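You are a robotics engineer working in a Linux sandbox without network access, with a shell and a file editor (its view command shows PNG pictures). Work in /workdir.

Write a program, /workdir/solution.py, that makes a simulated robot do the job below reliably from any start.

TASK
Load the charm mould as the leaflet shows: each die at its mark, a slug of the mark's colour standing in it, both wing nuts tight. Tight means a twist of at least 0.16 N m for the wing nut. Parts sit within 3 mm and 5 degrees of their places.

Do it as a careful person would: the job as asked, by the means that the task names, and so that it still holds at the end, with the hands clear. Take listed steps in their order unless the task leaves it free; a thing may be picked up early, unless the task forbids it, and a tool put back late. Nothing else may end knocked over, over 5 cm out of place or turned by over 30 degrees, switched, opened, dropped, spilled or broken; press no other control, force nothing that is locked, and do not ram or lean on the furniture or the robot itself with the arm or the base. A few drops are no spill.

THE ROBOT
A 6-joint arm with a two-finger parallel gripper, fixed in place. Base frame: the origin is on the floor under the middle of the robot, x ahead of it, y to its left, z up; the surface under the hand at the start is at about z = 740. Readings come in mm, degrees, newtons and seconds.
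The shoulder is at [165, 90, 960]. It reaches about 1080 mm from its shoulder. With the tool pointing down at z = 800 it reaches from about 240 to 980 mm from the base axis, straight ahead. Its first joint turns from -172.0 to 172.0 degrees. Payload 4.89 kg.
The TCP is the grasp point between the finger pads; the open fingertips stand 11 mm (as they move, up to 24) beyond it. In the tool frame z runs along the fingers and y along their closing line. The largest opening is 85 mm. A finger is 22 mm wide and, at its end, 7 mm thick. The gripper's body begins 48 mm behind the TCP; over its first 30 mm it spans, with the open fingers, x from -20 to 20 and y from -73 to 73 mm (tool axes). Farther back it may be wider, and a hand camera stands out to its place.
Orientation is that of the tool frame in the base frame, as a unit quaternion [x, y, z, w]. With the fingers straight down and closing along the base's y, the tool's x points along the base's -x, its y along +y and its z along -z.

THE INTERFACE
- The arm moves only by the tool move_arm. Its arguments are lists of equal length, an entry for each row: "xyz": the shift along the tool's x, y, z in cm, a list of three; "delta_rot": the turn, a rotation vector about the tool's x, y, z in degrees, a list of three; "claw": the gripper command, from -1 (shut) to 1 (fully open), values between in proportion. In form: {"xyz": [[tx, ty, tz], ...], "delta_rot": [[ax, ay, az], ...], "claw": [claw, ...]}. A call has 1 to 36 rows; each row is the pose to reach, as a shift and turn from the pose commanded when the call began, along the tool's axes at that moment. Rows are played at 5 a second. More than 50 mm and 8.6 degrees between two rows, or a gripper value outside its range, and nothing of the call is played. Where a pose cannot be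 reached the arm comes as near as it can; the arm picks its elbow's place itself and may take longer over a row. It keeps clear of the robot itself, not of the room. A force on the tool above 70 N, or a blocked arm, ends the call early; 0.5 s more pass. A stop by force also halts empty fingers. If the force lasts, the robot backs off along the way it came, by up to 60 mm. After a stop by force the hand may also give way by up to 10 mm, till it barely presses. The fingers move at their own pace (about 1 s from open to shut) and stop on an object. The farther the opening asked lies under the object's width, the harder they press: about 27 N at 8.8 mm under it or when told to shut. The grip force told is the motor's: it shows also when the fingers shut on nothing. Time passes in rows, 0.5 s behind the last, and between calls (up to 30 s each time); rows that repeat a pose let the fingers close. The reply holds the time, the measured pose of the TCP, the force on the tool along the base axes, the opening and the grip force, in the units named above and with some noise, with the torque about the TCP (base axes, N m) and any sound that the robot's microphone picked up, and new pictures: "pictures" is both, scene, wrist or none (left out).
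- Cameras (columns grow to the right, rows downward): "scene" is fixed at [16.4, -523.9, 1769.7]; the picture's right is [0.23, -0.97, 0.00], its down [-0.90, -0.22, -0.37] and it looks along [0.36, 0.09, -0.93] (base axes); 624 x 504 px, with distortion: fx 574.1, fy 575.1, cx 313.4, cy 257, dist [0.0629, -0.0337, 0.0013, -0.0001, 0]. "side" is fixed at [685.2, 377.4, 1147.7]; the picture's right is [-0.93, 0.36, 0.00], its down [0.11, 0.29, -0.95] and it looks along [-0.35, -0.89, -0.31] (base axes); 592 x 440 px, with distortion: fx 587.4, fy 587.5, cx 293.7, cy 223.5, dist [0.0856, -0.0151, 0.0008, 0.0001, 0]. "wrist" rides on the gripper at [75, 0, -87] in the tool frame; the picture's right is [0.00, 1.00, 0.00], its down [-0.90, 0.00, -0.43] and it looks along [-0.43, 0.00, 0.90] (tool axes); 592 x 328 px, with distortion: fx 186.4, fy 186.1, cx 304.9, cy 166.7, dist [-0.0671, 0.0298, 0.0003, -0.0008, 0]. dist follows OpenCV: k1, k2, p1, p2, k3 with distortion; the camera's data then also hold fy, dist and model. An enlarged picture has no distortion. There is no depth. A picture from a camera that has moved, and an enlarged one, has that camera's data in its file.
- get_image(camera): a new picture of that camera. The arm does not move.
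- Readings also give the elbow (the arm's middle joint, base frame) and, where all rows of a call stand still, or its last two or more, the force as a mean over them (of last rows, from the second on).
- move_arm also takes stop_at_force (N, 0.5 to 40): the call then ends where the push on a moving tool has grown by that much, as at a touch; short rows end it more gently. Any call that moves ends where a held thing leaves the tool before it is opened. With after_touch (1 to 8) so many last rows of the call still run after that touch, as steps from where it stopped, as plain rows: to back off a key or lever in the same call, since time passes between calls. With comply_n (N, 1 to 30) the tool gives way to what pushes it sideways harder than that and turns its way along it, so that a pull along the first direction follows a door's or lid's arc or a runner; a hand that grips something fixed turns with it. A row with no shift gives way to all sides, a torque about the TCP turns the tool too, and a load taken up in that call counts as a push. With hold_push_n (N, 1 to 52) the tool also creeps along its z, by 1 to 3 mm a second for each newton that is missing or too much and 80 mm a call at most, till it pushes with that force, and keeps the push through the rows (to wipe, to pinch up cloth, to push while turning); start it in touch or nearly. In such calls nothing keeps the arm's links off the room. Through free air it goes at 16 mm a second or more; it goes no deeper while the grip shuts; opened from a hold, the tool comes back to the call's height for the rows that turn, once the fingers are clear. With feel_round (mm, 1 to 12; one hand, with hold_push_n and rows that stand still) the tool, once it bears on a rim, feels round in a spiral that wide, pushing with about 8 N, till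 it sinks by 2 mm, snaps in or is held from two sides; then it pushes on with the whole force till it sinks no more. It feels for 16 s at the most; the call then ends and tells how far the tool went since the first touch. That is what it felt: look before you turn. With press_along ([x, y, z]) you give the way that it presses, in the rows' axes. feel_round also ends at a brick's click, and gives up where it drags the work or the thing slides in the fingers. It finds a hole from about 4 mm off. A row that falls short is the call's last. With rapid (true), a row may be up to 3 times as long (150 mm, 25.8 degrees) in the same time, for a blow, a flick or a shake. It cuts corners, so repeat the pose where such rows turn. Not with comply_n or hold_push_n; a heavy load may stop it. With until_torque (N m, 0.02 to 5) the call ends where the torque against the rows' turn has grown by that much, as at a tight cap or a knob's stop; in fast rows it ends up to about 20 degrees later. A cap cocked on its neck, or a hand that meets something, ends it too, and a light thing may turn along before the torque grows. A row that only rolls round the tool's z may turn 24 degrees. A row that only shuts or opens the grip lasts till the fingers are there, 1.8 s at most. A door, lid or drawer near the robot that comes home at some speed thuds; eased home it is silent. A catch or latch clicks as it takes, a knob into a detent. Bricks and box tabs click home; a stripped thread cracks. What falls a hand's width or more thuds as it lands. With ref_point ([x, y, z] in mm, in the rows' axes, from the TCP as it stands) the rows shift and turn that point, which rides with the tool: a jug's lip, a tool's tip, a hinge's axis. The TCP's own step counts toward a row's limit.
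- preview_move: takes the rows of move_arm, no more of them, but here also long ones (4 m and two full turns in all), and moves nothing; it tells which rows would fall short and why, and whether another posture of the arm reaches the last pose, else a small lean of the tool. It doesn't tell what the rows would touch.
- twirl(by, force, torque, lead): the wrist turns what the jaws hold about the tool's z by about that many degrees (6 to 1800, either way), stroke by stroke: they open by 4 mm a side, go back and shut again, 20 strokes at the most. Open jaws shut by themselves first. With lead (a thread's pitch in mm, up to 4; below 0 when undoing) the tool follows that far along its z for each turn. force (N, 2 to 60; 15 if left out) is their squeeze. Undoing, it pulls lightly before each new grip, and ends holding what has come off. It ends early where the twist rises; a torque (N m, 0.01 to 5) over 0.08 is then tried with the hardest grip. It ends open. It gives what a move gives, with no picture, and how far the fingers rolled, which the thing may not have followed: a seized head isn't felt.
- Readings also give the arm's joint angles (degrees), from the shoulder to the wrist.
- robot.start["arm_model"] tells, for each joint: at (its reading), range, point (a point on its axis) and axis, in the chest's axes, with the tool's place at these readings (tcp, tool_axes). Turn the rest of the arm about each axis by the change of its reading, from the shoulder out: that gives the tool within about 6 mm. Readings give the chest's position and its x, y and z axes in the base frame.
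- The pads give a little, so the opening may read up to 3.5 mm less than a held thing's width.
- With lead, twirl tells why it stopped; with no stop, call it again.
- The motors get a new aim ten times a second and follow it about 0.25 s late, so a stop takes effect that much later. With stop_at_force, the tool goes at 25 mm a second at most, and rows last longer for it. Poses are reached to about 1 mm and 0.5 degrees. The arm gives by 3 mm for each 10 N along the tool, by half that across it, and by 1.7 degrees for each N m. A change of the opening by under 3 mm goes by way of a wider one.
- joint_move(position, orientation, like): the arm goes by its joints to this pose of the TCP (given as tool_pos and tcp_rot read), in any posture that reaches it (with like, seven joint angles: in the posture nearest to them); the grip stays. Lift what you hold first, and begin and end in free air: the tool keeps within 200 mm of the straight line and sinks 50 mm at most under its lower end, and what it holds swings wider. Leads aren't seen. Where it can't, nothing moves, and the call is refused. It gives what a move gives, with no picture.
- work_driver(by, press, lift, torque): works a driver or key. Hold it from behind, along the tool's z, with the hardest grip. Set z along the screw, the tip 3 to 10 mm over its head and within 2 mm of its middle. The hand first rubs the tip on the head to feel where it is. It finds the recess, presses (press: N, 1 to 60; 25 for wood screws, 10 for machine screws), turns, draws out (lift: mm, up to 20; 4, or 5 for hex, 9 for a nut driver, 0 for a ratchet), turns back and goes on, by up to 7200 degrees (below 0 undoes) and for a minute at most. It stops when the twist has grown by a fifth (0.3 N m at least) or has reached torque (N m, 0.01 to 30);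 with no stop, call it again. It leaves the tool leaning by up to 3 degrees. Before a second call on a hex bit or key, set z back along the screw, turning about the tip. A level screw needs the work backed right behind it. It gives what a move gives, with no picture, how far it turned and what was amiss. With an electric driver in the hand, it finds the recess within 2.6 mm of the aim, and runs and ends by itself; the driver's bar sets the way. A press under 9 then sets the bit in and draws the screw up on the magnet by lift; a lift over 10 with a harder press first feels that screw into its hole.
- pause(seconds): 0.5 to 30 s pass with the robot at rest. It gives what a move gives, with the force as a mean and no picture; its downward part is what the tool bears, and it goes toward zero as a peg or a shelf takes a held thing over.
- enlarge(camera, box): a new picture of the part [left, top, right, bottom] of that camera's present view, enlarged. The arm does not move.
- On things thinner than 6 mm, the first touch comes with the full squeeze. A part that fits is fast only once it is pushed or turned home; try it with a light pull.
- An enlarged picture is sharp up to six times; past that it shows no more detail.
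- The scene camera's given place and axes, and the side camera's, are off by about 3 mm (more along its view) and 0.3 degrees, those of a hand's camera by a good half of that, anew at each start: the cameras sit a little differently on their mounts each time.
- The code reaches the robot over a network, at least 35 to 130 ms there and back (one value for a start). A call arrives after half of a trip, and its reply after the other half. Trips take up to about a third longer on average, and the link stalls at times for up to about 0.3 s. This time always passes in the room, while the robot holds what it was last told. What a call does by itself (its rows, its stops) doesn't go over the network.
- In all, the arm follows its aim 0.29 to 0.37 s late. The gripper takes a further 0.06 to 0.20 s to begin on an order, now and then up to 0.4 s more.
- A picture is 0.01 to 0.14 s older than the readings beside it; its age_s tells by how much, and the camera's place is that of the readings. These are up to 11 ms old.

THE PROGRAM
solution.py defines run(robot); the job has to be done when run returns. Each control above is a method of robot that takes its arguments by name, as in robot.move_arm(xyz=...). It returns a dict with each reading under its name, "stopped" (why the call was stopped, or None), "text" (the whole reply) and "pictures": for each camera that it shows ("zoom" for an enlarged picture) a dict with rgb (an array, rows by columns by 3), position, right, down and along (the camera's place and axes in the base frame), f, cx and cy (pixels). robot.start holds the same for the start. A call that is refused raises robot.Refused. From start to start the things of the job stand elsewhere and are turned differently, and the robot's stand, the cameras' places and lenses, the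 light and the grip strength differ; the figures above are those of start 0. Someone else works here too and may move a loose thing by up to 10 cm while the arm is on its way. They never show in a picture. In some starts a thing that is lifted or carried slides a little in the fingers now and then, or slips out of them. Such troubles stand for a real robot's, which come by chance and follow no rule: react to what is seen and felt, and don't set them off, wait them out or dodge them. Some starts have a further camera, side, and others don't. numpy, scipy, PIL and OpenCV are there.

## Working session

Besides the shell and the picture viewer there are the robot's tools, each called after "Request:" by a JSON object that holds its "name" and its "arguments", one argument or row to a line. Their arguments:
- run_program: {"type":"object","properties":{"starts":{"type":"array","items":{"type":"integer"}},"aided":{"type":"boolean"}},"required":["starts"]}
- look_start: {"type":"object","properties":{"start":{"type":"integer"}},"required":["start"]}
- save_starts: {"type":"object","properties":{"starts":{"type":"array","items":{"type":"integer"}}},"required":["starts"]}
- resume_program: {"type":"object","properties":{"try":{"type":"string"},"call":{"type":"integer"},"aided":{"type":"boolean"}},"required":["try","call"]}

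Start 0 reads:
t: 0.0
tool_pos: [532.9, -344.0, 1074.6]
tcp_rot: [0.0, 1.0, 0.0, 0.0]
force: [0.1, 0.8, -0.3]
wrist_torque: [-0.02, -0.01, 0.0]
finger_gap: 85.1
grip_force: 0.0
joint angles: [-49.3, 11.1, 0.0, 87.8, 98.9, 90.0, -49.3]
elbow: [118.3, -59.2, 1374.7]
chest position: [0.1, 0.1, 960.1]
chest axes: [[1.0, 0.0, 0.0], [0.0, 1.0, 0.0], [0.0, 0.0, 1.0]]
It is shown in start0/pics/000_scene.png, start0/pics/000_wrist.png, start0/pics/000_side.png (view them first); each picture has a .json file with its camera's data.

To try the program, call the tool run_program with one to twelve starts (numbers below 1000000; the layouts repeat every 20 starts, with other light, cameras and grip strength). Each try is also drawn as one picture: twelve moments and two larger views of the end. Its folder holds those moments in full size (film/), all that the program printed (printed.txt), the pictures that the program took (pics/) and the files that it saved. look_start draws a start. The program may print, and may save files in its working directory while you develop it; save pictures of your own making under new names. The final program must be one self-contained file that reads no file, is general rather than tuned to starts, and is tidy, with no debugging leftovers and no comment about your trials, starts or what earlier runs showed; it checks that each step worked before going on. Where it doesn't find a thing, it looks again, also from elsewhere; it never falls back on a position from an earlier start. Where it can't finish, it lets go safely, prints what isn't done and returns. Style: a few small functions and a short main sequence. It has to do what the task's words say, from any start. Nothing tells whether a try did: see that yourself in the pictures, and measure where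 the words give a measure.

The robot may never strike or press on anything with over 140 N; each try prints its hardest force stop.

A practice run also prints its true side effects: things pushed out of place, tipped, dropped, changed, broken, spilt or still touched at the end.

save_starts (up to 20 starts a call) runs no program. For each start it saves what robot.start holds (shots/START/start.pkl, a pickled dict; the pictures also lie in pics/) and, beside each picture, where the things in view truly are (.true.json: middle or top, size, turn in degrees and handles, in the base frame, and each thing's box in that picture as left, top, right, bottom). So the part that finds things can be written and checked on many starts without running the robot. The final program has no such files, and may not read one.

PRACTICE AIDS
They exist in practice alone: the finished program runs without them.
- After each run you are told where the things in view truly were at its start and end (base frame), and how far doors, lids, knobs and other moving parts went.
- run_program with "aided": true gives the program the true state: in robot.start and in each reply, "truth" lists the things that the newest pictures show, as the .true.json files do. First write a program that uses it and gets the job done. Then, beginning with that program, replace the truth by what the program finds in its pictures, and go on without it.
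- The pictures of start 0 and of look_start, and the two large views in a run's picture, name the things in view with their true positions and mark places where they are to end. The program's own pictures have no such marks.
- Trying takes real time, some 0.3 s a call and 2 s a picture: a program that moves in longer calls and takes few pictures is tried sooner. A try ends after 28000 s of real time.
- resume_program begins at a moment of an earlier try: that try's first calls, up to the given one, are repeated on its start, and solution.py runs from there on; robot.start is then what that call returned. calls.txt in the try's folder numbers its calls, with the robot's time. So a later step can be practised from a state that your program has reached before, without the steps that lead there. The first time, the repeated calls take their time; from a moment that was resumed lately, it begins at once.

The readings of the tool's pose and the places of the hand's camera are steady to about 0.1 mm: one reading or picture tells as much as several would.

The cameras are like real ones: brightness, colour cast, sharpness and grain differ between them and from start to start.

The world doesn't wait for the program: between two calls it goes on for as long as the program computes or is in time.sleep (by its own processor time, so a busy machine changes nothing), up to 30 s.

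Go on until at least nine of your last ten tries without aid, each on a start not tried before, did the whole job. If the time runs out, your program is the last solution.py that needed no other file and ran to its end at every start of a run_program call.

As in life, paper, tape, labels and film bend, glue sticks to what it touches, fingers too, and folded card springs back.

```bash
cd /workdir; ls -laR . | head -50; cat start0/pics/*.json; nproc; free -g; python3 -c "import cv2, scipy, numpy; print(cv2.__version__, scipy.__version__, numpy.__version__)"; python3 --version
```

```text
.:
total 16
drwxr-xr-x  4 agent agent 4096 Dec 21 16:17 .
drwxr-xr-x 22 root  root  4096 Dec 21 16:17 ..
drwxr-xr-x  2 agent agent 4096 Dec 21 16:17 pics
drwxr-xr-x  3 agent agent 4096 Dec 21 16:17 start0

./pics:
total 8
drwxr-xr-x 2 agent agent 4096 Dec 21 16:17 .
drwxr-xr-x 4 agent agent 4096 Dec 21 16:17 ..

./start0:
total 12
drwxr-xr-x 3 agent agent 4096 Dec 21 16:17 .
drwxr-xr-x 4 agent agent 4096 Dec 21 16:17 ..
drwxr-xr-x 2 agent agent 4096 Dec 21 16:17 pics

./start0/pics:
total 1060
drwxr-xr-x 2 agent agent   4096 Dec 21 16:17 .
drwxr-xr-x 3 agent agent   4096 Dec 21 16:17 ..
-rw-r--r-- 1 agent agent    274 Jan  1  1970 000_scene.json
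-rw-r--r-- 1 agent agent 438312 Jan  1  1970 000_scene.png
-rw-r--r-- 1 agent agent    273 Jan  1  1970 000_side.json
-rw-r--r-- 1 agent agent 337350 Jan  1  1970 000_side.png
-rw-r--r-- 1 agent agent    273 Jan  1  1970 000_wrist.json
-rw-r--r-- 1 agent agent 279077 Jan  1  1970 000_wrist.png
{"position": [16.4, -523.9, 1769.7], "right": [0.2333, -0.9724, 0.0], "down": [-0.9032, -0.2167, -0.3704], "along": [0.3602, 0.0864, -0.9289], "f": 574.1, "cx": 313.4, "cy": 257.0, "fy": 575.1, "dist": [0.0629, -0.0337, 0.0013, -0.0001, 0], "model": "radial", "age_s": 0.04}{"position": [685.2, 377.4, 1147.7], "right": [-0.9318, 0.363, 0.0], "down": [0.1113, 0.2856, -0.9519], "along": [-0.3456, -0.8869, -0.3065], "f": 587.4, "cx": 293.7, "cy": 223.5, "fy": 587.5, "dist": [0.0856, -0.0151, 0.0008, 0.0001, 0], "model": "radial", "age_s": 0.031}{"position": [457.2, -343.5, 1161.7], "right": [0.0012, 1.0, -0.0013], "down": [0.9023, -0.0005, 0.431], "along": [0.431, -0.0018, -0.9023], "f": 186.4, "cx": 304.9, "cy": 166.7, "fy": 186.1, "dist": [-0.0671, 0.0298, 0.0003, -0.0008, 0], "model": "radial", "age_s": 0.046}2
               total        used        free      shared  buff/cache   available
Mem:               3           0           3           0           0           3
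Swap:              0           0           0
4.12.0 1.16.1 2.3.5
Python 3.13.15
```

View /workdir/start0/pics/000_scene.png

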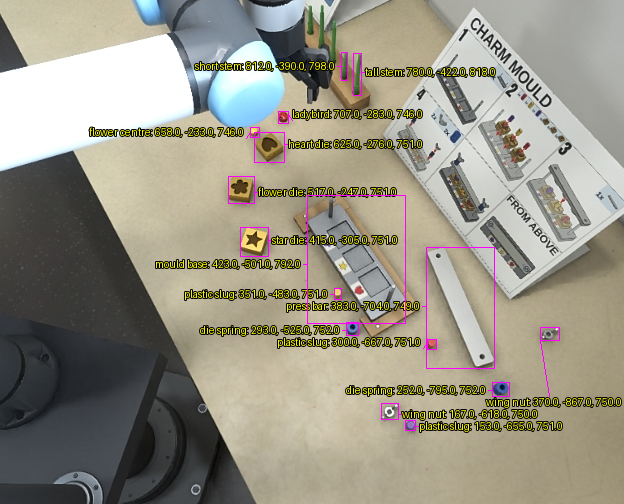

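View /workdir/start0/pics/000_wrist.png

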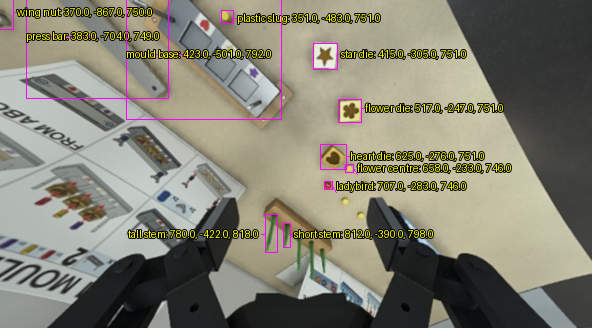

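View /workdir/start0/pics/000_side.png

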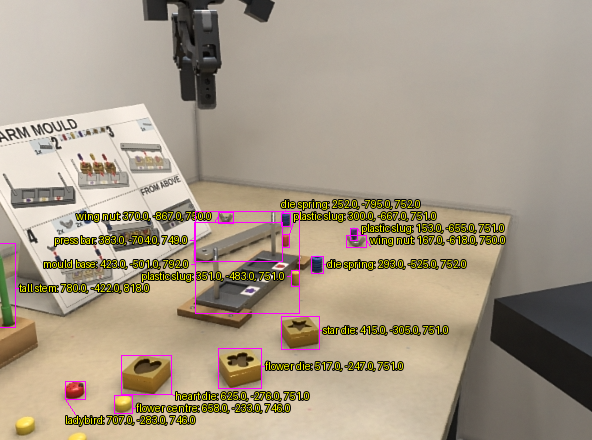

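Request:
{"name": "save_starts", "arguments": {
  "starts": [0,1,2,3,4,5,6,7,8,9,10,11,12,13,14,15,16,17,18,19]
}}

```text
shots/0: start.pkl, pics/000_scene.true.json, pics/000_wrist.true.json, pics/000_side.true.json
shots/1: start.pkl, pics/000_scene.true.json, pics/000_wrist.true.json, pics/000_side.true.json
shots/2: start.pkl, pics/000_scene.true.json, pics/000_wrist.true.json, pics/000_side.true.json
shots/3: start.pkl, pics/000_scene.true.json, pics/000_wrist.true.json, pics/000_side.true.json
shots/4: start.pkl, pics/000_scene.true.json, pics/000_wrist.true.json, pics/000_side.true.json
shots/5: start.pkl, pics/000_scene.true.json, pics/000_wrist.true.json, pics/000_side.true.json
shots/6: start.pkl, pics/000_scene.true.json, pics/000_wrist.true.json, pics/000_side.true.json
shots/7: start.pkl, pics/000_scene.true.json, pics/000_wrist.true.json, pics/000_side.true.json
shots/8: start.pkl, pics/000_scene.true.json, pics/000_wrist.true.json, pics/000_side.true.json
shots/9: start.pkl, pics/000_scene.true.json, pics/000_wrist.true.json, pics/000_side.true.json
shots/10: start.pkl, pics/000_scene.true.json, pics/000_wrist.true.json, pics/000_side.true.json
shots/11: start.pkl, pics/000_scene.true.json, pics/000_wrist.true.json, pics/000_side.true.json
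shots/12: start.pkl, pics/000_scene.true.json, pics/000_wrist.true.json, pics/000_side.true.json
shots/13: start.pkl, pics/000_scene.true.json, pics/000_wrist.true.json, pics/000_side.true.json
shots/14: start.pkl, pics/000_scene.true.json, pics/000_wrist.true.json, pics/000_side.true.json
shots/15: start.pkl, pics/000_scene.true.json, pics/000_wrist.true.json, pics/000_side.true.json
shots/16: start.pkl, pics/000_scene.true.json, pics/000_wrist.true.json, pics/000_side.true.json
shots/17: start.pkl, pics/000_scene.true.json, pics/000_wrist.true.json, pics/000_side.true.json
shots/18: start.pkl, pics/000_scene.true.json, pics/000_wrist.true.json, pics/000_side.true.json
shots/19: start.pkl, pics/000_scene.true.json, pics/000_wrist.true.json, pics/000_side.true.json
```

```bash
cd /workdir; ls -R shots/0; cat shots/0/pics/000_scene.true.json; echo; python3 -c "
import pickle
d=pickle.load(open('shots/0/start.pkl','rb'))
for k,v in d.items():
    if k=='pictures':
        for c,p in v.items(): print(c,{a:(b.shape if hasattr(b,'shape') else b) for a,b in p.items()})
    else: print(k,v)
"
```

```text
shots/0:
pics
start.pkl

shots/0/pics:
000_scene.json
000_scene.png
000_scene.true.json
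000_side.json
000_side.png
000_side.true.json
000_wrist.json
000_wrist.png
000_wrist.true.json
{"time_s": 0.0, "things": [{"name": "flower die", "centre": [517.0, -247.0, 751.0], "size": [42.0, 42.0, 22.0], "yaw": 94.0, "tilt": 0, "foot_top_z": [740.0, 762.0], "box": [228, 176, 254, 203]}, {"name": "plastic slug", "centre": [153.0, -655.0, 751.0], "size": [14.0, 14.0, 22.0], "yaw": 39.0, "tilt": 0, "foot_top_z": [740.0, 762.0], "box": [405, 420, 415, 430]}, {"name": "star die", "centre": [415.0, -305.0, 751.0], "size": [42.0, 42.0, 22.0], "yaw": -2.0, "tilt": 0, "foot_top_z": [740.0, 762.0], "box": [240, 227, 268, 256]}, {"name": "plastic slug", "centre": [351.0, -483.0, 751.0], "size": [14.0, 14.0, 22.0], "yaw": 57.0, "tilt": 0, "foot_top_z": [740.0, 762.0], "box": [334, 288, 341, 299]}, {"name": "heart die", "centre": [625.0, -276.0, 751.0], "size": [42.0, 42.0, 22.0], "yaw": 141.0, "tilt": 0, "foot_top_z": [740.0, 762.0], "box": [254, 132, 284, 162]}, {"name": "plastic slug", "centre": [300.0, -667.0, 751.0], "size": [14.0, 14.0, 22.0], "yaw": -18.0, "tilt": 0, "foot_top_z": [740.0, 762.0], "box": [427, 339, 436, 349]}, {"name": "press bar", "centre": [383.0, -704.0, 749.0], "size": [228.0, 36.0, 18.0], "yaw": -148.0, "tilt": 0, "foot_top_z": [740.0, 758.0], "box": [426, 247, 494, 368]}, {"name": "die spring", "centre": [252.0, -795.0, 752.0], "size": [20.0, 20.0, 25.0], "yaw": 132.0, "tilt": 0, "foot_top_z": [740.0, 765.0], "box": [492, 382, 509, 396]}, {"name": "die spring", "centre": [293.0, -525.0, 752.0], "size": [20.0, 20.0, 25.0], "yaw": -62.0, "tilt": 0, "foot_top_z": [740.0, 765.0], "box": [346, 322, 358, 335]}, {"name": "wing nut", "centre": [370.0, -867.0, 750.0], "size": [39.0, 17.0, 20.0], "yaw": -48.0, "tilt": 0, "foot_top_z": [740.0, 760.0], "box": [540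, 327, 559, 340]}, {"name": "wing nut", "centre": [167.0, -618.0, 750.0], "size": [39.0, 17.0, 20.0], "yaw": -37.0, "tilt": 0, "foot_top_z": [740.0, 760.0], "box": [381, 403, 398, 419]}, {"name": "flower centre", "centre": [658.0, -233.0, 746.0], "size": [18.0, 18.0, 13.0], "yaw": -135.0, "tilt": 0, "foot_top_z": [740.0, 753.0], "box": [250, 127, 259, 137]}, {"name": "tall stem", "centre": [780.0, -422.0, 818.0], "size": [12.0, 12.0, 144.0], "yaw": -135.0, "tilt": 0, "foot_top_z": [746.0, 890.0], "box": [353, 53, 361, 95]}, {"name": "mould base", "centre": [423.0, -501.0, 792.0], "size": [232.0, 76.0, 104.0], "yaw": -135.0, "tilt": 0, "foot_top_z": [740.0, 844.0], "box": [307, 195, 405, 323]}, {"name": "ladybird", "centre": [707.0, -283.0, 746.0], "size": [21.0, 21.0, 13.0], "yaw": -105.0, "tilt": 0, "foot_top_z": [740.0, 753.0], "box": [278, 111, 288, 123]}, {"name": "short stem", "centre": [812.0, -390.0, 798.0], "size": [12.0, 12.0, 104.0], "yaw": -135.0, "tilt": 0, "foot_top_z": [746.0, 850.0], "box": [341, 52, 347, 80]}]}
stopped None
text t: 0.0
tool_pos: [532.9, -344.0, 1074.6]
tcp_rot: [0.0, 1.0, 0.0, 0.0]
force: [0.1, 0.8, -0.3]
wrist_torque: [-0.02, -0.01, 0.0]
finger_gap: 85.1
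grip_force: 0.0
joint angles: [-49.3, 11.1, 0.0, 87.8, 98.9, 90.0, -49.3]
elbow: [118.3, -59.2, 1374.7]
chest position: [0.1, 0.1, 960.1]
chest axes: [[1.0, 0.0, 0.0], [0.0, 1.0, 0.0], [0.0, 0.0, 1.0]]
t 0.0
tool_pos [532.9, -344.0, 1074.6]
tcp_rot [0.0, 1.0, 0.0, 0.0]
force [0.1, 0.8, -0.3]
wrist_torque [-0.02, -0.01, 0.0]
finger_gap 85.1
grip_force 0.0
joint angles [-49.3, 11.1, 0.0, 87.8, 98.9, 90.0, -49.3]
elbow [118.3, -59.2, 1374.7]
chest position [0.1, 0.1, 960.1]
chest axes [[1.0, 0.0, 0.0], [0.0, 1.0, 0.0], [0.0, 0.0, 1.0]]
scene {'position': (3,), 'right': (3,), 'down': (3,), 'along': (3,), 'f': 574.1, 'cx': 313.4, 'cy': 257.0, 'fy': 575.1, 'dist': (5,), 'model': 'radial', 'age_s': 0.04, 'rgb': (504, 624, 3)}
wrist {'position': (3,), 'right': (3,), 'down': (3,), 'along': (3,), 'f': 186.4, 'cx': 304.9, 'cy': 166.7, 'fy': 186.1, 'dist': (5,), 'model': 'radial', 'age_s': 0.046, 'rgb': (328, 592, 3)}
side {'position': (3,), 'right': (3,), 'down': (3,), 'along': (3,), 'f': 587.4, 'cx': 293.7, 'cy': 223.5, 'fy': 587.5, 'dist': (5,), 'model': 'radial', 'age_s': 0.031, 'rgb': (440, 592, 3)}
arm_model {'at': [-49.28, 11.09, 0.0, 87.79, 98.88, 90.0, -49.28], 'range': [[-170.0, 170.0], [-95.0, 112.0], [0.0, 0.0], [2.0, 164.0], [-66.0, 273.0], [-170.0, 170.0], [-175.0, 175.0]], 'point': [[60.0, 0.0, 0.0], [164.6, 90.0, 0.0], [164.6, 90.0, 0.0], [118.6, -57.4, 417.1], [371.3, -350.9, 356.6], [467.5, -268.1, 356.6], [532.8, -343.9, 256.5]], 'axis': [[0.0, 0.0, 1.0], [0.7579, 0.6523, 0.0], [0.0, 0.0, 0.0], [0.7579, 0.6523, 0.0], [-0.7579, -0.6523, 0.0], [-0.6523, 0.7579, 0.0001], [-0.0001, 0.0001, -1.0]], 'slides': [False, False, False, False, False, False, False], 'tcp': [532.8, -343.9, 114.5], 'tool_axes': [[-1.0, 0.0, 0.0001], [0.0, 1.0, 0.0001], [-0.0001, 0.0001, -1.0]]}
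```

```bash
cd /workdir; mkdir -p v; python3 -c "
import pickle,cv2,numpy as np
for g in range(0,20,6):
    ims=[]
    for s in range(g,g+6):
        if s>19: ims.append(np.zeros((504,624,3),np.uint8)); continue
        d=pickle.load(open(f'shots/{s}/start.pkl','rb'))
        im=d['pictures']['scene']['rgb'][...,::-1].copy()
        im=cv2.resize(im,(624,504))
        cv2.putText(im,str(s),(5,25),0,0.8,(0,0,255),2)
        ims.append(im)
        print(s,d['tool_pos'],d['tcp_rot'],d['joint angles'],{c:(p['rgb'].shape,p['position'].round().tolist(),p['f']) for c,p in d['pictures'].items()})
    cv2.imwrite(f'v/sc{g}.png',np.vstack([np.hstack(ims[:3]),np.hstack(ims[3:])]))
"
```

```text
0 [532.9, -344.0, 1074.6] [0.0, 1.0, 0.0, 0.0] [-49.3, 11.1, 0.0, 87.8, 98.9, 90.0, -49.3] {'scene': ((504, 624, 3), [16.0, -524.0, 1770.0], 574.1), 'wrist': ((328, 592, 3), [457.0, -344.0, 1162.0], 186.4), 'side': ((440, 592, 3), [685.0, 377.0, 1148.0], 587.4)}
1 [576.6, 63.7, 988.9] [0.0, 1.0, 0.0, 0.0] [-7.9, 5.6, 0.0, 107.2, 112.8, 90.0, -7.8] {'scene': ((504, 624, 3), [190.0, -561.0, 1821.0], 601.9), 'wrist': ((328, 592, 3), [502.0, 64.0, 1076.0], 186.4), 'side': ((440, 592, 3), [779.0, 407.0, 1299.0], 587.4)}
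2 [630.0, 135.3, 999.6] [0.0, 1.0, 0.0, 0.0] [0.1, 13.8, 0.0, 95.8, 109.5, 90.0, 0.1] {'scene': ((504, 624, 3), [354.0, -209.0, 1767.0], 575.5), 'wrist': ((328, 592, 3), [555.0, 135.0, 1087.0], 186.4), 'side': ((440, 592, 3), [-2.0, 720.0, 1168.0], 587.4)}
3 [468.7, -68.9, 992.0] [-0.002, 1.0, -0.001, 0.0] [-28.5, -9.8, 0.0, 121.5, 111.8, 90.1, -28.6] {'scene': ((504, 624, 3), [353.0, 283.0, 1754.0], 555.6), 'wrist': ((328, 592, 3), [394.0, -69.0, 1079.0], 186.4), 'side': ((440, 592, 3), [-99.0, 597.0, 1204.0], 587.4)}
4 [532.3, -325.7, 1083.0] [0.0, 1.0, 0.0, 0.0] [-48.1, 9.5, 0.0, 88.5, 97.9, 90.0, -48.1] {'scene': ((504, 624, 3), [289.0, -38.0, 1736.0], 595.9), 'wrist': ((328, 592, 3), [458.0, -326.0, 1170.0], 186.4), 'side': ((440, 592, 3), [196.0, 662.0, 1049.0], 587.4)}
5 [535.6, 271.1, 1089.8] [0.0, 1.0, 0.0, 0.001] [15.5, 5.6, 0.0, 91.9, 97.6, 90.0, 15.5] {'scene': ((504, 624, 3), [373.0, -185.0, 1689.0], 573.6), 'wrist': ((328, 592, 3), [460.0, 271.0, 1177.0], 186.4), 'side': ((440, 592, 3), [315.0, 793.0, 1246.0], 587.4)}
6 [214.7, -573.7, 1025.9] [0.0, 1.0, 0.0, 0.0] [-88.0, 13.8, 0.0, 91.7, 105.5, 90.0, -88.0] {'scene': ((504, 624, 3), [296.0, -389.0, 1794.0], 565.5), 'wrist': ((328, 592, 3), [140.0, -573.0, 1113.0], 186.4), 'side': ((440, 592, 3), [685.0, 304.0, 1177.0], 563.6)}
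7 [554.5, 79.5, 1001.2] [0.0, 1.0, 0.0, 0.0] [-6.4, 2.3, 0.0, 108.8, 111.1, 90.0, -6.4] {'scene': ((504, 624, 3), [730.0, 198.0, 1757.0], 539.2), 'wrist': ((328, 592, 3), [479.0, 79.0, 1089.0], 186.4), 'side': ((440, 592, 3), [288.0, 790.0, 1243.0], 485.3)}
8 [348.1, -293.2, 1063.3] [0.0, 1.0, 0.0, 0.0] [-64.5, -13.3, 0.0, 113.3, 100.0, 90.0, -64.5] {'scene': ((504, 624, 3), [283.0, -385.0, 1788.0], 589.0), 'wrist': ((328, 592, 3), [273.0, -294.0, 1151.0], 186.4), 'side': ((440, 592, 3), [892.0, 167.0, 1254.0], 507.0)}
9 [534.5, -201.1, 997.9] [0.0, 1.0, 0.0, 0.0] [-38.0, 4.4, 0.0, 107.1, 111.6, 90.0, -38.0] {'scene': ((504, 624, 3), [323.0, -424.0, 1779.0], 625.3), 'wrist': ((328, 592, 3), [459.0, -201.0, 1085.0], 186.4), 'side': ((440, 592, 3), [786.0, 323.0, 1097.0], 523.9)}
10 [424.3, -87.1, 1014.5] [0.0, 1.0, 0.0, 0.0] [-34.4, -17.4, 0.0, 123.5, 106.2, 90.0, -34.5] {'scene': ((504, 624, 3), [284.0, -474.0, 2035.0], 672.1), 'wrist': ((328, 592, 3), [349.0, -88.0, 1102.0], 186.4), 'side': ((440, 592, 3), [85.0, 639.0, 1248.0], 587.4)}
11 [351.5, 347.9, 1085.8] [0.0, 1.0, 0.0, 0.0] [32.9, -7.4, 0.0, 105.2, 97.9, 90.0, 32.9] {'scene': ((504, 624, 3), [311.0, 25.0, 1780.0], 620.5), 'wrist': ((328, 592, 3), [277.0, 348.0, 1173.0], 186.4), 'side': ((440, 592, 3), [114.0, 750.0, 1082.0], 539.7)}
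12 [560.3, 7.9, 1026.1] [0.0, 1.0, 0.0, 0.0] [-14.6, 1.1, 0.0, 106.2, 107.3, 90.0, -14.6] {'scene': ((504, 624, 3), [824.0, -29.0, 1756.0], 527.8), 'wrist': ((328, 592, 3), [486.0, 8.0, 1113.0], 186.4), 'side': ((440, 592, 3), [376.0, 821.0, 1211.0], 466.6)}
13 [557.7, 219.5, 1034.4] [0.0, 1.0, 0.0, 0.0] [9.5, 6.7, 0.0, 98.9, 105.6, 90.0, 9.5] {'scene': ((504, 624, 3), [159.0, -211.0, 1762.0], 602.0), 'wrist': ((328, 592, 3), [483.0, 219.0, 1122.0], 186.4), 'side': ((440, 592, 3), [-74.0, 1039.0, 1216.0], 587.4)}
14 [192.8, -422.6, 1065.3] [0.0, 1.0, 0.0, 0.0] [-90.1, -8.5, 0.0, 109.2, 100.7, 90.0, -90.1] {'scene': ((504, 624, 3), [345.0, -419.0, 1828.0], 515.8), 'wrist': ((328, 592, 3), [118.0, -422.0, 1152.0], 186.4), 'side': ((440, 592, 3), [537.0, 466.0, 1211.0], 587.4)}
15 [62.4, -589.3, 1025.9] [0.001, 1.0, 0.0, 0.0] [-102.9, 13.1, 0.0, 92.6, 105.7, 90.0, -102.9] {'scene': ((504, 624, 3), [498.0, 219.0, 1492.0], 571.1), 'wrist': ((328, 592, 3), [-13.0, -589.0, 1113.0], 186.4), 'side': ((440, 592, 3), [802.0, 684.0, 1254.0], 587.4)}
16 [32.9, -612.4, 1047.9] [0.001, 1.0, 0.0, 0.0] [-105.1, 15.6, 0.0, 86.1, 101.7, 90.0, -105.1] {'scene': ((504, 624, 3), [606.0, 125.0, 1450.0], 580.7), 'wrist': ((328, 592, 3), [-42.0, -612.0, 1135.0], 186.4), 'side': ((440, 592, 3), [723.0, 634.0, 1106.0], 587.4)}
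17 [560.0, 24.2, 1062.5] [0.0, 1.0, 0.0, 0.0] [-12.7, -0.2, 0.0, 102.0, 101.8, 90.0, -12.7] {'scene': ((504, 624, 3), [252.0, 587.0, 1490.0], 645.8), 'wrist': ((328, 592, 3), [485.0, 24.0, 1150.0], 186.4), 'side': ((440, 592, 3), [24.0, 1076.0, 1143.0], 587.4)}
18 [238.8, -368.1, 993.1] [0.0, 1.0, 0.0, 0.0] [-83.2, -10.6, 0.0, 121.9, 111.3, 90.0, -83.2] {'scene': ((504, 624, 3), [233.0, -435.0, 1764.0], 591.3), 'wrist': ((328, 592, 3), [164.0, -368.0, 1080.0], 186.4), 'side': ((440, 592, 3), [644.0, 217.0, 1223.0], 561.3)}
19 [229.5, -535.9, 1070.4] [0.0, 1.0, 0.0, 0.0] [-86.2, 8.1, 0.0, 92.0, 100.1, 90.0, -86.2] {'scene': ((504, 624, 3), [331.0, -451.0, 1770.0], 619.9), 'wrist': ((328, 592, 3), [155.0, -536.0, 1158.0], 186.4), 'side': ((440, 592, 3), [680.0, 376.0, 1052.0], 587.4)}
```

View /workdir/v/sc0.png

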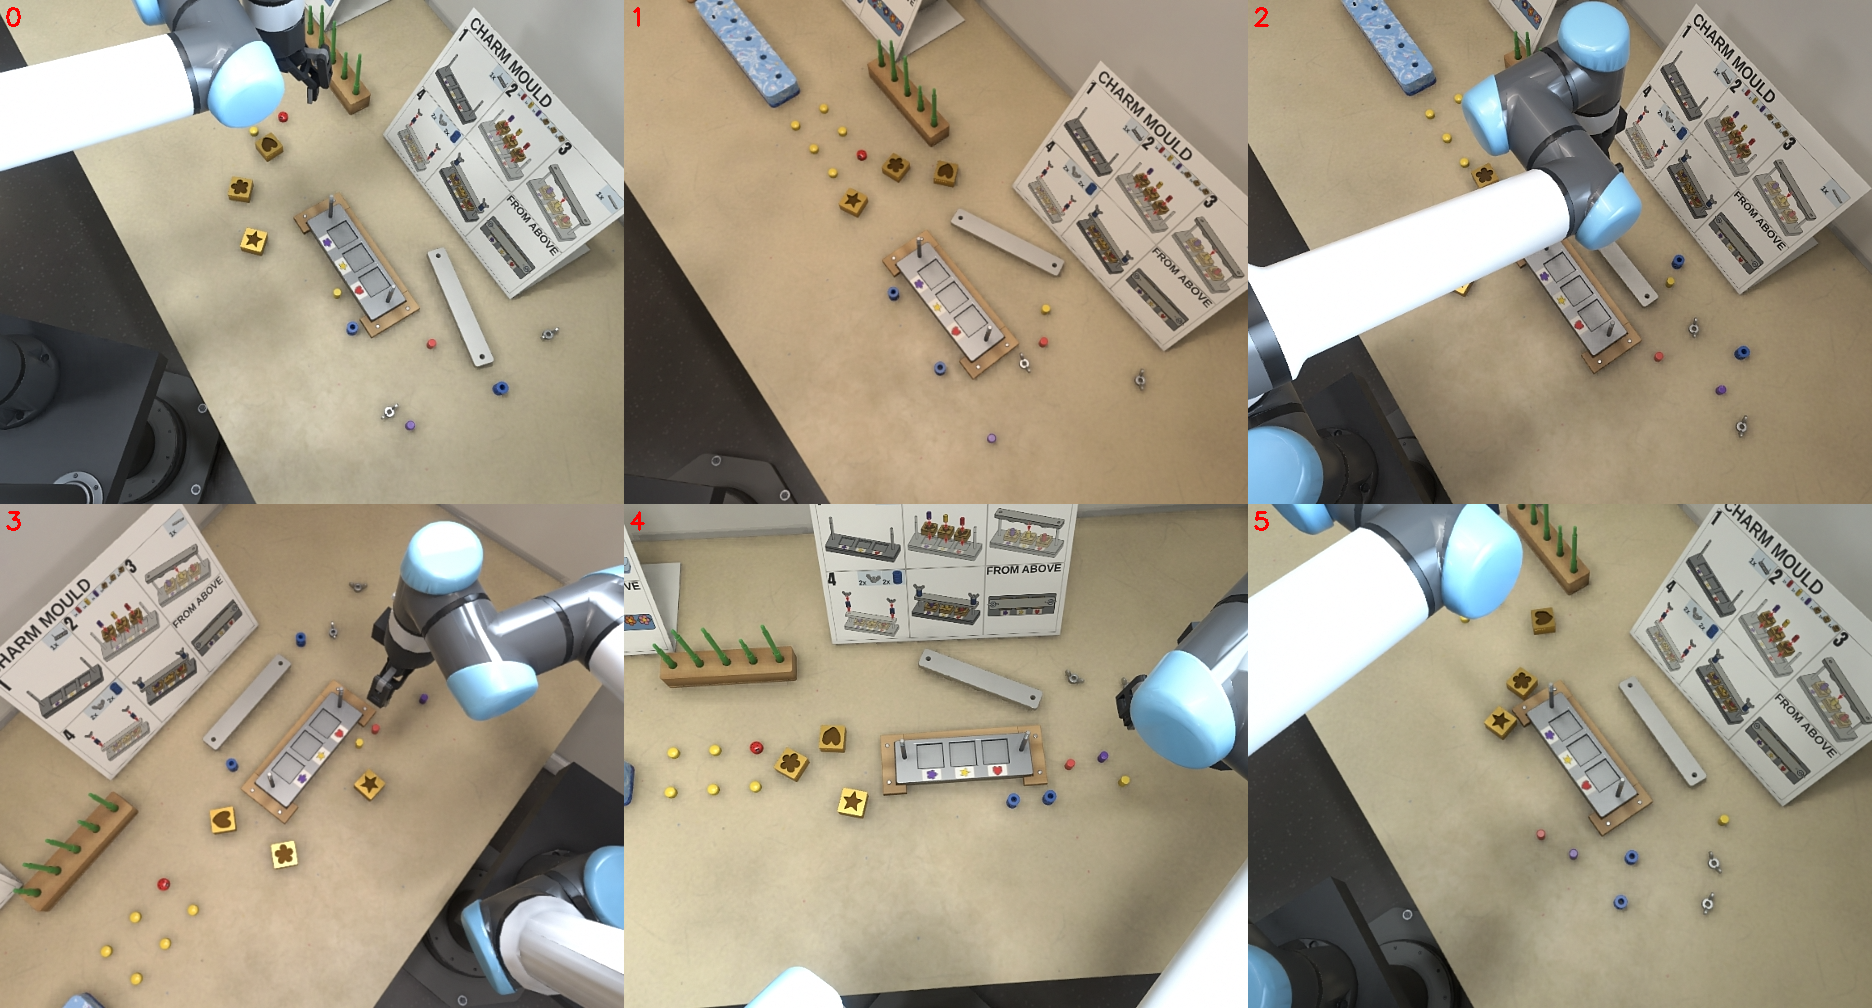

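View /workdir/v/sc6.png

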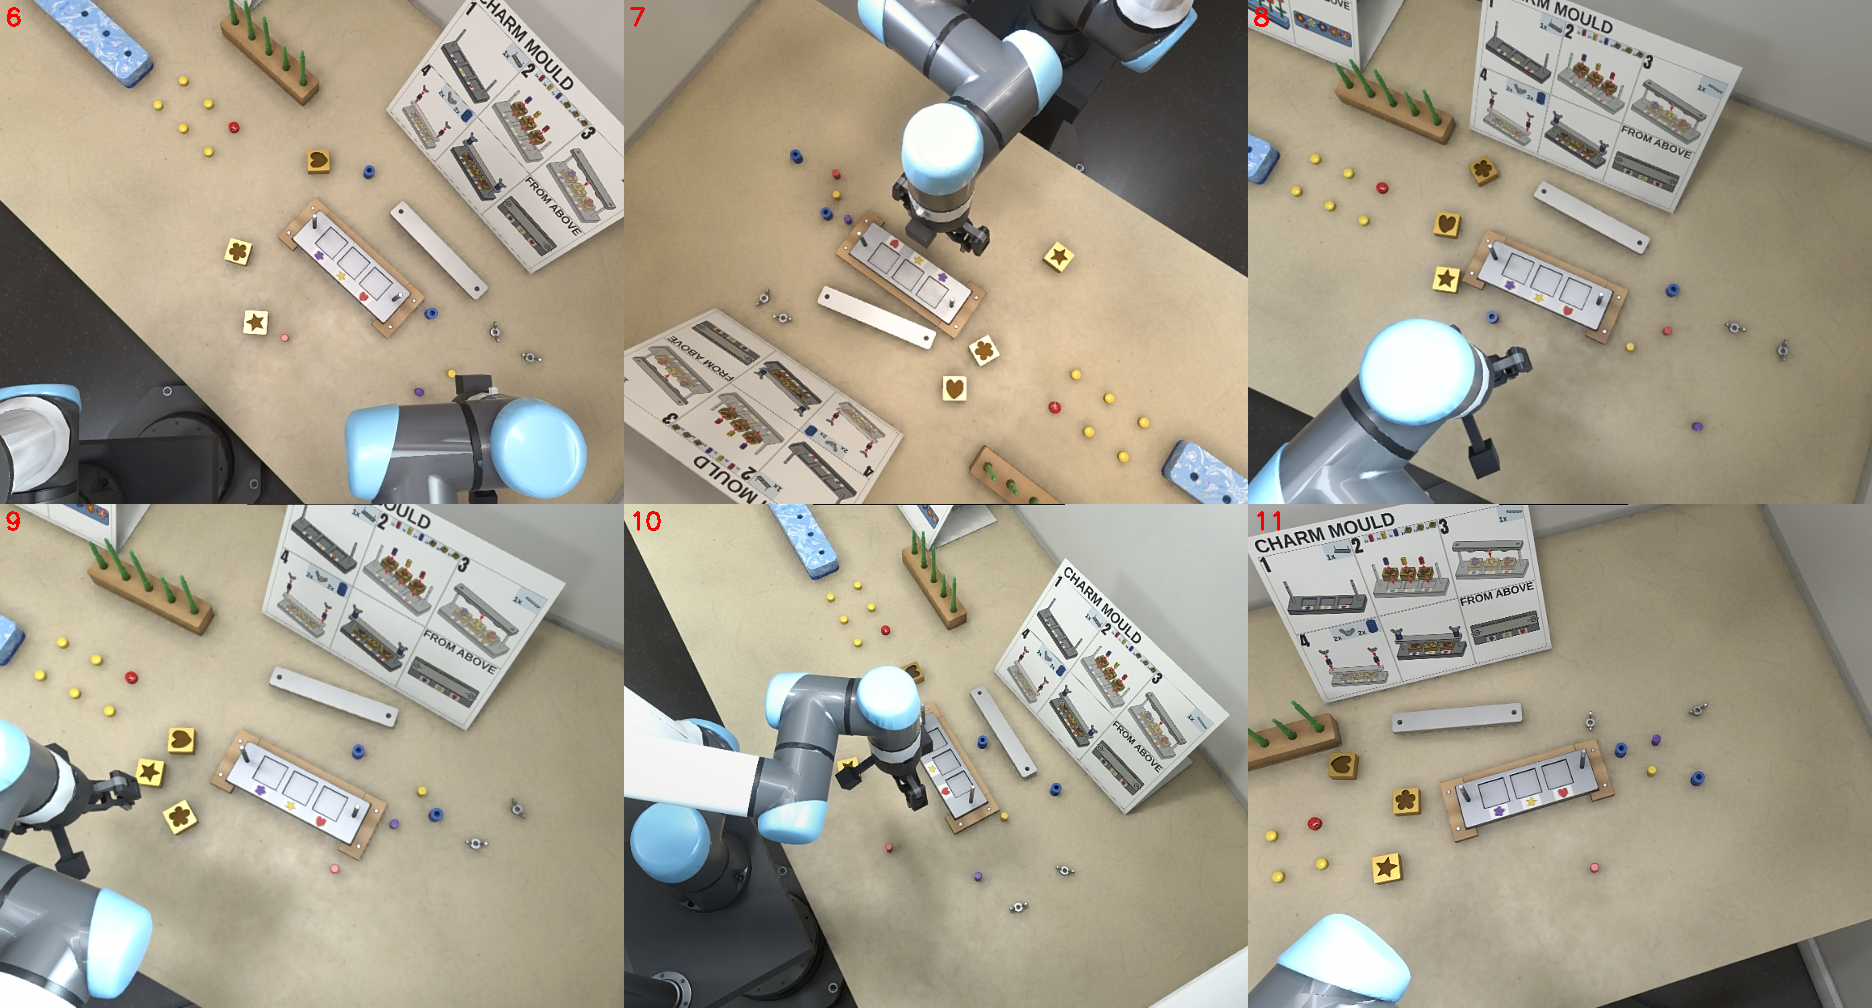

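View /workdir/v/sc12.png

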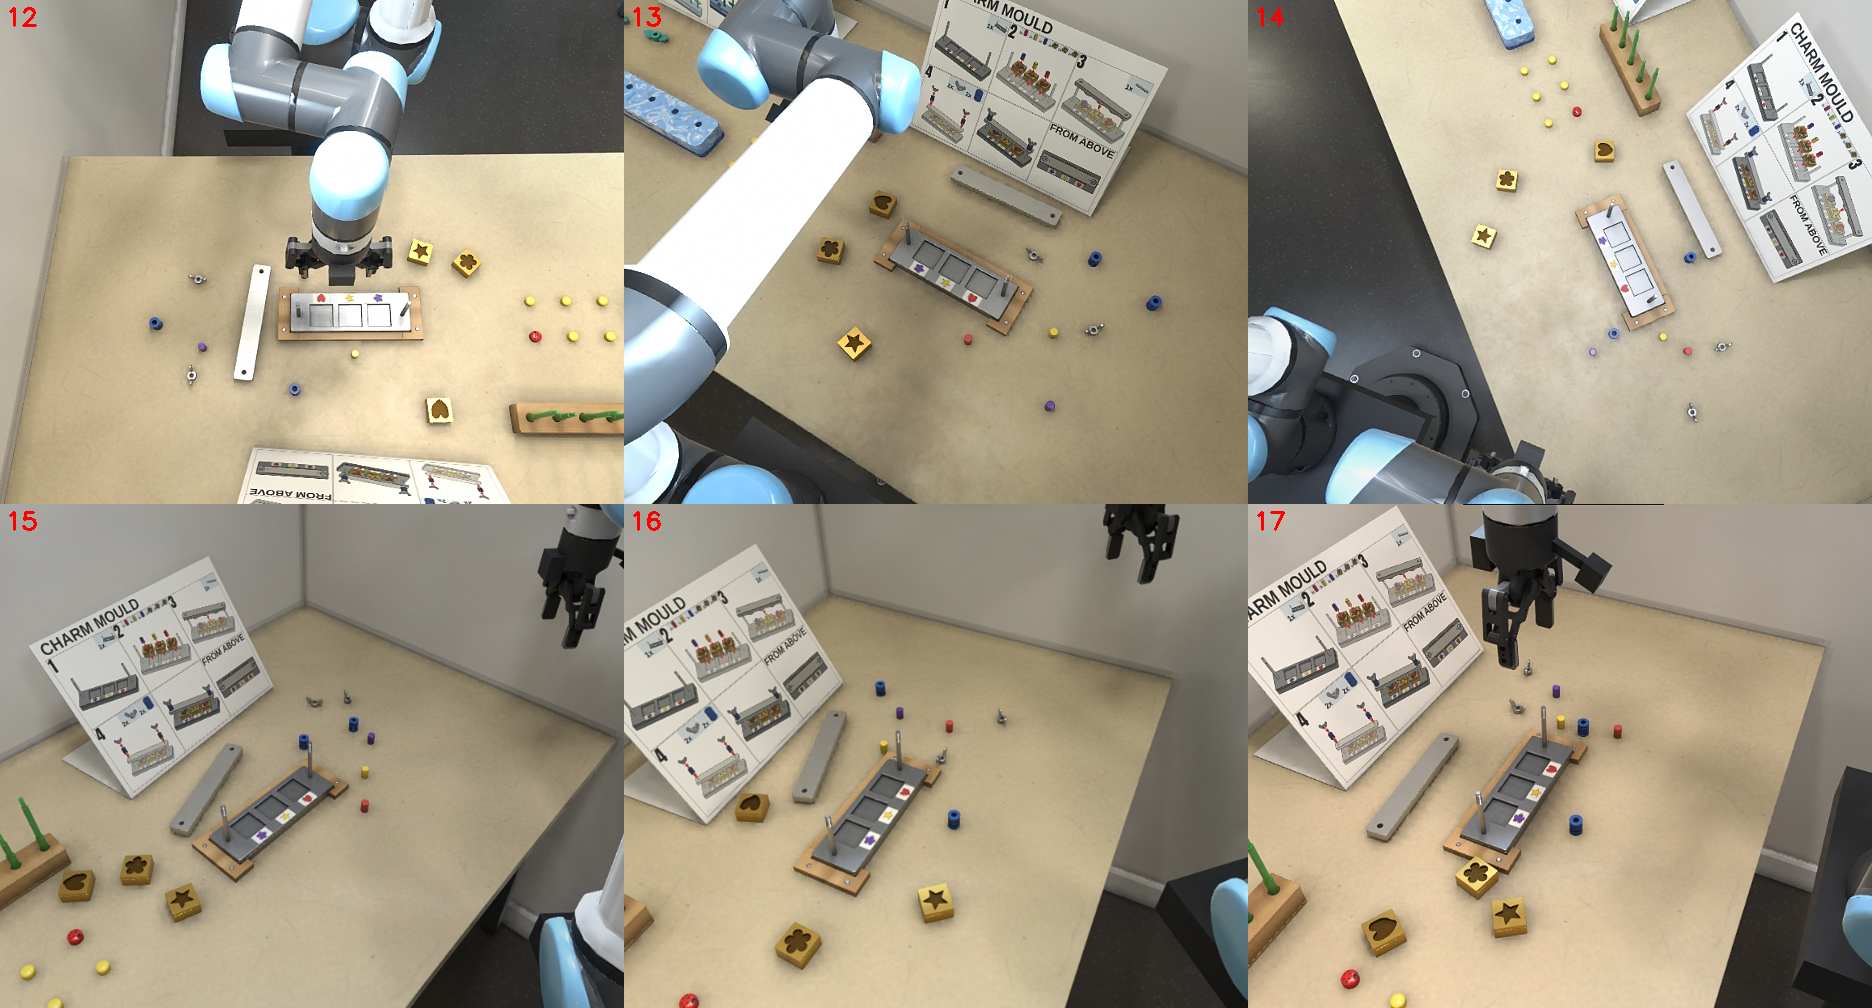

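```bash
cd /workdir; cat > solution.py <<'EOF'
import cv2, numpy as np
def run(robot):
    print(robot.start.keys())
    boxes={'a':('scene',[380,0,624,300]),'b':('scene',[470,70,570,180]),'c':('scene',[385,90,490,230]),'d':('scene',[515,140,624,250]),
      'e':('scene',[290,190,420,340]),'f':('side',[0,100,210,300]),'g':('side',[60,130,160,210]),'h':('side',[170,200,330,330]),'i':('side',[110,310,330,400]),'j':('side',[200,200,300,260]),'k':('side',[280,200,380,280]),'l':('side',[10,200,130,290]),'m':('side',[100,115,200,190]),'n':('side',[110,180,210,260])}
    for k,(c,b) in boxes.items():
        r=robot.enlarge(camera=c,box=b)
        p=r['pictures']['zoom']
        print(k,{a:(v.shape if a=='rgb' else v) for a,v in p.items()}, r['t'])
        cv2.imwrite(f'z_{k}.png',p['rgb'][...,::-1])
    print(r['text'])
    print(r.keys())
EOF
```

```text
(no output)
```

Request:
{"name": "run_program", "arguments": {
  "starts": [0],
  "aided": true
}}

```text
start 0: the program crashed; ended at 0 s after 1 calls; force stops 0; side effects: none; picture: runs/002_start0/film.png
truly, at the start (base frame, mm): flower die middle [517.0, -247.0, 751.0], turned 94.0 degrees; plastic slug middle [153.0, -655.0, 751.0], turned 39.0 degrees; star die middle [415.0, -305.0, 751.0], turned -2.0 degrees; plastic slug middle [351.0, -483.0, 751.0], turned 57.0 degrees; heart die middle [625.0, -276.0, 751.0], turned 141.0 degrees; plastic slug middle [300.0, -667.0, 751.0], turned -18.0 degrees; press bar middle [383.0, -704.0, 749.0], turned -148.0 degrees; die spring middle [252.0, -795.0, 752.0], turned 132.0 degrees; die spring middle [293.0, -525.0, 752.0], turned -62.0 degrees; wing nut middle [370.0, -867.0, 750.0], turned -48.0 degrees; wing nut middle [167.0, -618.0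, 750.0], turned -37.0 degrees; flower centre middle [658.0, -233.0, 746.0], turned -135.0 degrees; tall stem middle [780.0, -422.0, 818.0], turned -135.0 degrees; mould base middle [423.0, -501.0, 792.0], turned -135.0 degrees; ladybird middle [707.0, -283.0, 746.0], turned -105.0 degrees; short stem middle [812.0, -390.0, 798.0], turned -135.0 degrees
truly, at the end (base frame, mm): flower die middle [517.0, -247.0, 751.0], turned 94.0 degrees; plastic slug middle [153.0, -655.0, 751.0], turned 39.0 degrees; star die middle [415.0, -305.0, 751.0], turned -2.0 degrees; plastic slug middle [351.0, -483.0, 751.0], turned 57.0 degrees; heart die middle [625.0, -276.0, 751.0], turned 141.0 degrees; plastic slug middle [300.0, -667.0, 751.0], turned -18.0 degrees; press bar middle [383.0, -704.0, 749.0], turned -148.0 degrees; die spring middle [252.0, -795.0, 752.0], turned 132.0 degrees; die spring middle [293.0, -525.0, 752.0], turned -62.0 degrees; wing nut middle [370.0, -867.0, 750.0], turned -48.0 degrees; wing nut middle [167.0, -618.0, 750.0], turned -37.0 degrees; flower centre middle [658.0, -233.0, 746.0], turned -135.0 degrees; tall stem middle [780.0, -422.0, 818.0], turned -135.0 degrees; mould base middle [423.0, -501.0, 792.0], turned -135.0 degrees; ladybird middle [707.0, -283.0, 746.0], turned -105.0 degrees; short stem middle [812.0, -390.0, 798.0], turned -135.0 degrees
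dict_keys(['stopped', 'text', 't', 'tool_pos', 'tcp_rot', 'force', 'wrist_torque', 'finger_gap', 'grip_force', 'joint angles', 'elbow', 'chest position', 'chest axes', 'truth', 'pictures', 'arm_model'])
Traceback (most recent call last):
  File "solution.py", line 9, in run
    print(k,{a:(v.shape if a=='rgb' else v) for a,v in p.items()}, r['t'])
                                                                   ~^^^^^
KeyError: 't'
```

```bash
cd /workdir; sed -i "s/, r\['t'\])/, r.keys())/" solution.py; ls runs/002_start0 runs/002_start0/*
```

```text
runs/002_start0/calls.txt
runs/002_start0/film.png
runs/002_start0/printed.txt
runs/002_start0/solution.py

runs/002_start0:
calls.txt
film
film.png
pics
printed.txt
solution.py

runs/002_start0/film:
00_0s.png
01_0s.png
02_0s.png
03_0s.png
04_0s.png
05_0s.png
06_0s.png
07_0s.png
08_0s.png
09_0s.png
10_0s.png
11_0s.png

runs/002_start0/pics:
000_scene.json
000_scene.png
000_side.json
000_side.png
000_wrist.json
000_wrist.png
001_zoom.json
001_zoom.png
```

Request:
{"name": "run_program", "arguments": {
  "starts": [0],
  "aided": true
}}

```text
start 0: the program ran to its end; ended at 2 s after 14 calls; force stops 0; side effects: none; picture: runs/003_start0/film.png
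truly, at the start (base frame, mm): flower die middle [517.0, -247.0, 751.0], turned 94.0 degrees; plastic slug middle [153.0, -655.0, 751.0], turned 39.0 degrees; star die middle [415.0, -305.0, 751.0], turned -2.0 degrees; plastic slug middle [351.0, -483.0, 751.0], turned 57.0 degrees; heart die middle [625.0, -276.0, 751.0], turned 141.0 degrees; plastic slug middle [300.0, -667.0, 751.0], turned -18.0 degrees; press bar middle [383.0, -704.0, 749.0], turned -148.0 degrees; die spring middle [252.0, -795.0, 752.0], turned 132.0 degrees; die spring middle [293.0, -525.0, 752.0], turned -62.0 degrees; wing nut middle [370.0, -867.0, 750.0], turned -48.0 degrees; wing nut middle [167.0, -618.0, 750.0], turned -37.0 degrees; flower centre middle [658.0, -233.0, 746.0], turned -135.0 degrees; tall stem middle [780.0, -422.0, 818.0], turned -135.0 degrees; mould base middle [423.0, -501.0, 792.0], turned -135.0 degrees; ladybird middle [707.0, -283.0, 746.0], turned -105.0 degrees; short stem middle [812.0, -390.0, 798.0], turned -135.0 degrees
truly, at the end (base frame, mm): flower die middle [517.0, -247.0, 751.0], turned 94.0 degrees; plastic slug middle [153.0, -655.0, 751.0], turned 39.0 degrees; star die middle [415.0, -305.0, 751.0], turned -2.0 degrees; plastic slug middle [351.0, -483.0, 751.0], turned 57.0 degrees; heart die middle [625.0, -276.0, 751.0], turned 141.0 degrees; plastic slug middle [300.0, -667.0, 751.0], turned -18.0 degrees; press bar middle [383.0, -704.0, 749.0], turned -148.0 degrees; die spring middle [252.0, -795.0, 752.0], turned 132.0 degrees; die spring middle [293.0, -525.0, 752.0], turned -62.0 degrees; wing nut middle [370.0, -867.0, 750.0], turned -48.0 degrees; wing nut middle [167.0, -618.0, 750.0], turned -37.0 degrees; flower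 centre middle [658.0, -233.0, 746.0], turned -135.0 degrees; tall stem middle [780.0, -422.0, 818.0], turned -135.0 degrees; mould base middle [423.0, -501.0, 792.0], turned -135.0 degrees; ladybird middle [707.0, -283.0, 746.0], turned -105.0 degrees; short stem middle [812.0, -390.0, 798.0], turned -135.0 degrees
, -0.3065]), 'f': 2012.1, 'cx': 444.9, 'cy': 80.5, 'age_s': 0.041, 'rgb': (444, 592, 3)} dict_keys(['stopped', 'text', '3.43 times; it has an f, cx and cy of its own', 'truth', 'pictures'])
i {'position': array([ 685.2,  377.4, 1147.7]), 'right': array([-0.9318,  0.363 ,  0.    ]), 'down': array([ 0.1113,  0.2856, -0.9519]), 'along': array([-0.3456, -0.8869, -0.3065]), 'f': 1594.5, 'cx': 493.7, 'cy': -131.7, 'age_s': 0.038, 'rgb': (444, 592, 3)} dict_keys(['stopped', 'text', '2.71 times; it has an f, cx and cy of its own', 'truth', 'pictures'])
j {'position': array([ 685.2,  377.4, 1147.7]), 'right': array([-0.9318,  0.363 ,  0.    ]), 'down': array([ 0.1113,  0.2856, -0.9519]), 'along': array([-0.3456, -0.8869, -0.3065]), 'f': 3483.9, 'cx': 554.7, 'cy': 183.5, 'age_s': 0.025, 'rgb': (444, 592, 3)} dict_keys(['stopped', 'text', '5.93 times; it has an f, cx and cy of its own', 'truth', 'pictures'])
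k {'position': array([ 685.2,  377.4, 1147.7]), 'right': array([-0.9318,  0.363 ,  0.    ]), 'down': array([ 0.1113,  0.2856, -0.9519]), 'along': array([-0.3456, -0.8869, -0.3065]), 'f': 3263.5, 'cx': 94.7, 'cy': 130.6, 'age_s': 0.045, 'rgb': (444, 592, 3)} dict_keys(['stopped', 'text', '5.56 times; it has an f, cx and cy of its own', 'truth', 'pictures'])
l {'position': array([ 685.2,  377.4, 1147.7]), 'right': array([-0.9318,  0.363 ,  0.    ]), 'down': array([ 0.1113,  0.2856, -0.9519]), 'along': array([-0.3456, -0.8869, -0.3065]), 'f': 2919.2, 'cx': 1391.9, 'cy': 116.0, 'age_s': 0.031, 'rgb': (444, 592, 3)} dict_keys(['stopped', 'text', '4.97 times; it has an f, cx and cy of its own', 'truth', 'pictures'])
m {'position': array([ 685.2,  377.4, 1147.7]), 'right': array([-0.9318,  0.363 ,  0.    ]), 'down': array([ 0.1113,  0.2856, -0.9519]), 'along': array([-0.3456, -0.8869, -0.3065]), 'f': 3488.5, 'cx': 1143.0, 'cy': 641.5, 'age_s': 0.018, 'rgb': (444, 592, 3)} dict_keys(['stopped', 'text', '5.94 times; it has an f, cx and cy of its own', 'truth', 'pictures'])
n {'position': array([ 685.2,  377.4, 1147.7]), 'right': array([-0.9318,  0.363 ,  0.    ]), 'down': array([ 0.1113,  0.2856, -0.9519]), 'along': array([-0.3456, -0.8869, -0.3065]), 'f': 3266.8, 'cx': 1034.9, 'cy': 241.4, 'age_s': 0.028, 'rgb': (444, 592, 3)} dict_keys(['stopped', 'text', '5.56 times; it has an f, cx and cy of its own', 'truth', 'pictures'])
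5.56 times; it has an f, cx and cy of its own
dict_keys(['stopped', 'text', '5.56 times; it has an f, cx and cy of its own', 'truth', 'pictures'])
```

```bash
cd /workdir; ls runs/003_start0; cat > mont.py <<'EOF'
import sys,cv2,numpy as np
def mont(ims,cols,out,w=None):
    ims=[cv2.imread(i) if isinstance(i,str) else i for i in ims]
    if w: ims=[cv2.resize(i,(w,int(i.shape[0]*w/i.shape[1])),interpolation=cv2.INTER_AREA if w<i.shape[1] else cv2.INTER_CUBIC) for i in ims]
    H=max(i.shape[0] for i in ims);W=max(i.shape[1] for i in ims)
    rows=(len(ims)+cols-1)//cols
    o=np.zeros((rows*H,cols*W,3),np.uint8)
    for k,i in enumerate(ims):
        if i.ndim==2: i=cv2.cvtColor(i,cv2.COLOR_GRAY2BGR)
        o[k//cols*H:k//cols*H+i.shape[0],k%cols*W:k%cols*W+i.shape[1]]=i
    cv2.imwrite(out,o)
if __name__=='__main__':
    mont(sys.argv[4:],int(sys.argv[2]),sys.argv[1],int(sys.argv[3]) or None)
EOF
R=runs/003_start0; python3 mont.py v/a.png 3 0 $R/z_{f,g,l,m,n,b}.png; python3 mont.py v/b.png 3 0 $R/z_{c,e,h,i,j,k}.png
```

```text
calls.txt
film
film.png
pics
printed.txt
solution.py
z_a.png
z_b.png
z_c.png
z_d.png
z_e.png
z_f.png
z_g.png
z_h.png
z_i.png
z_j.png
z_k.png
z_l.png
z_m.png
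z_n.png
```

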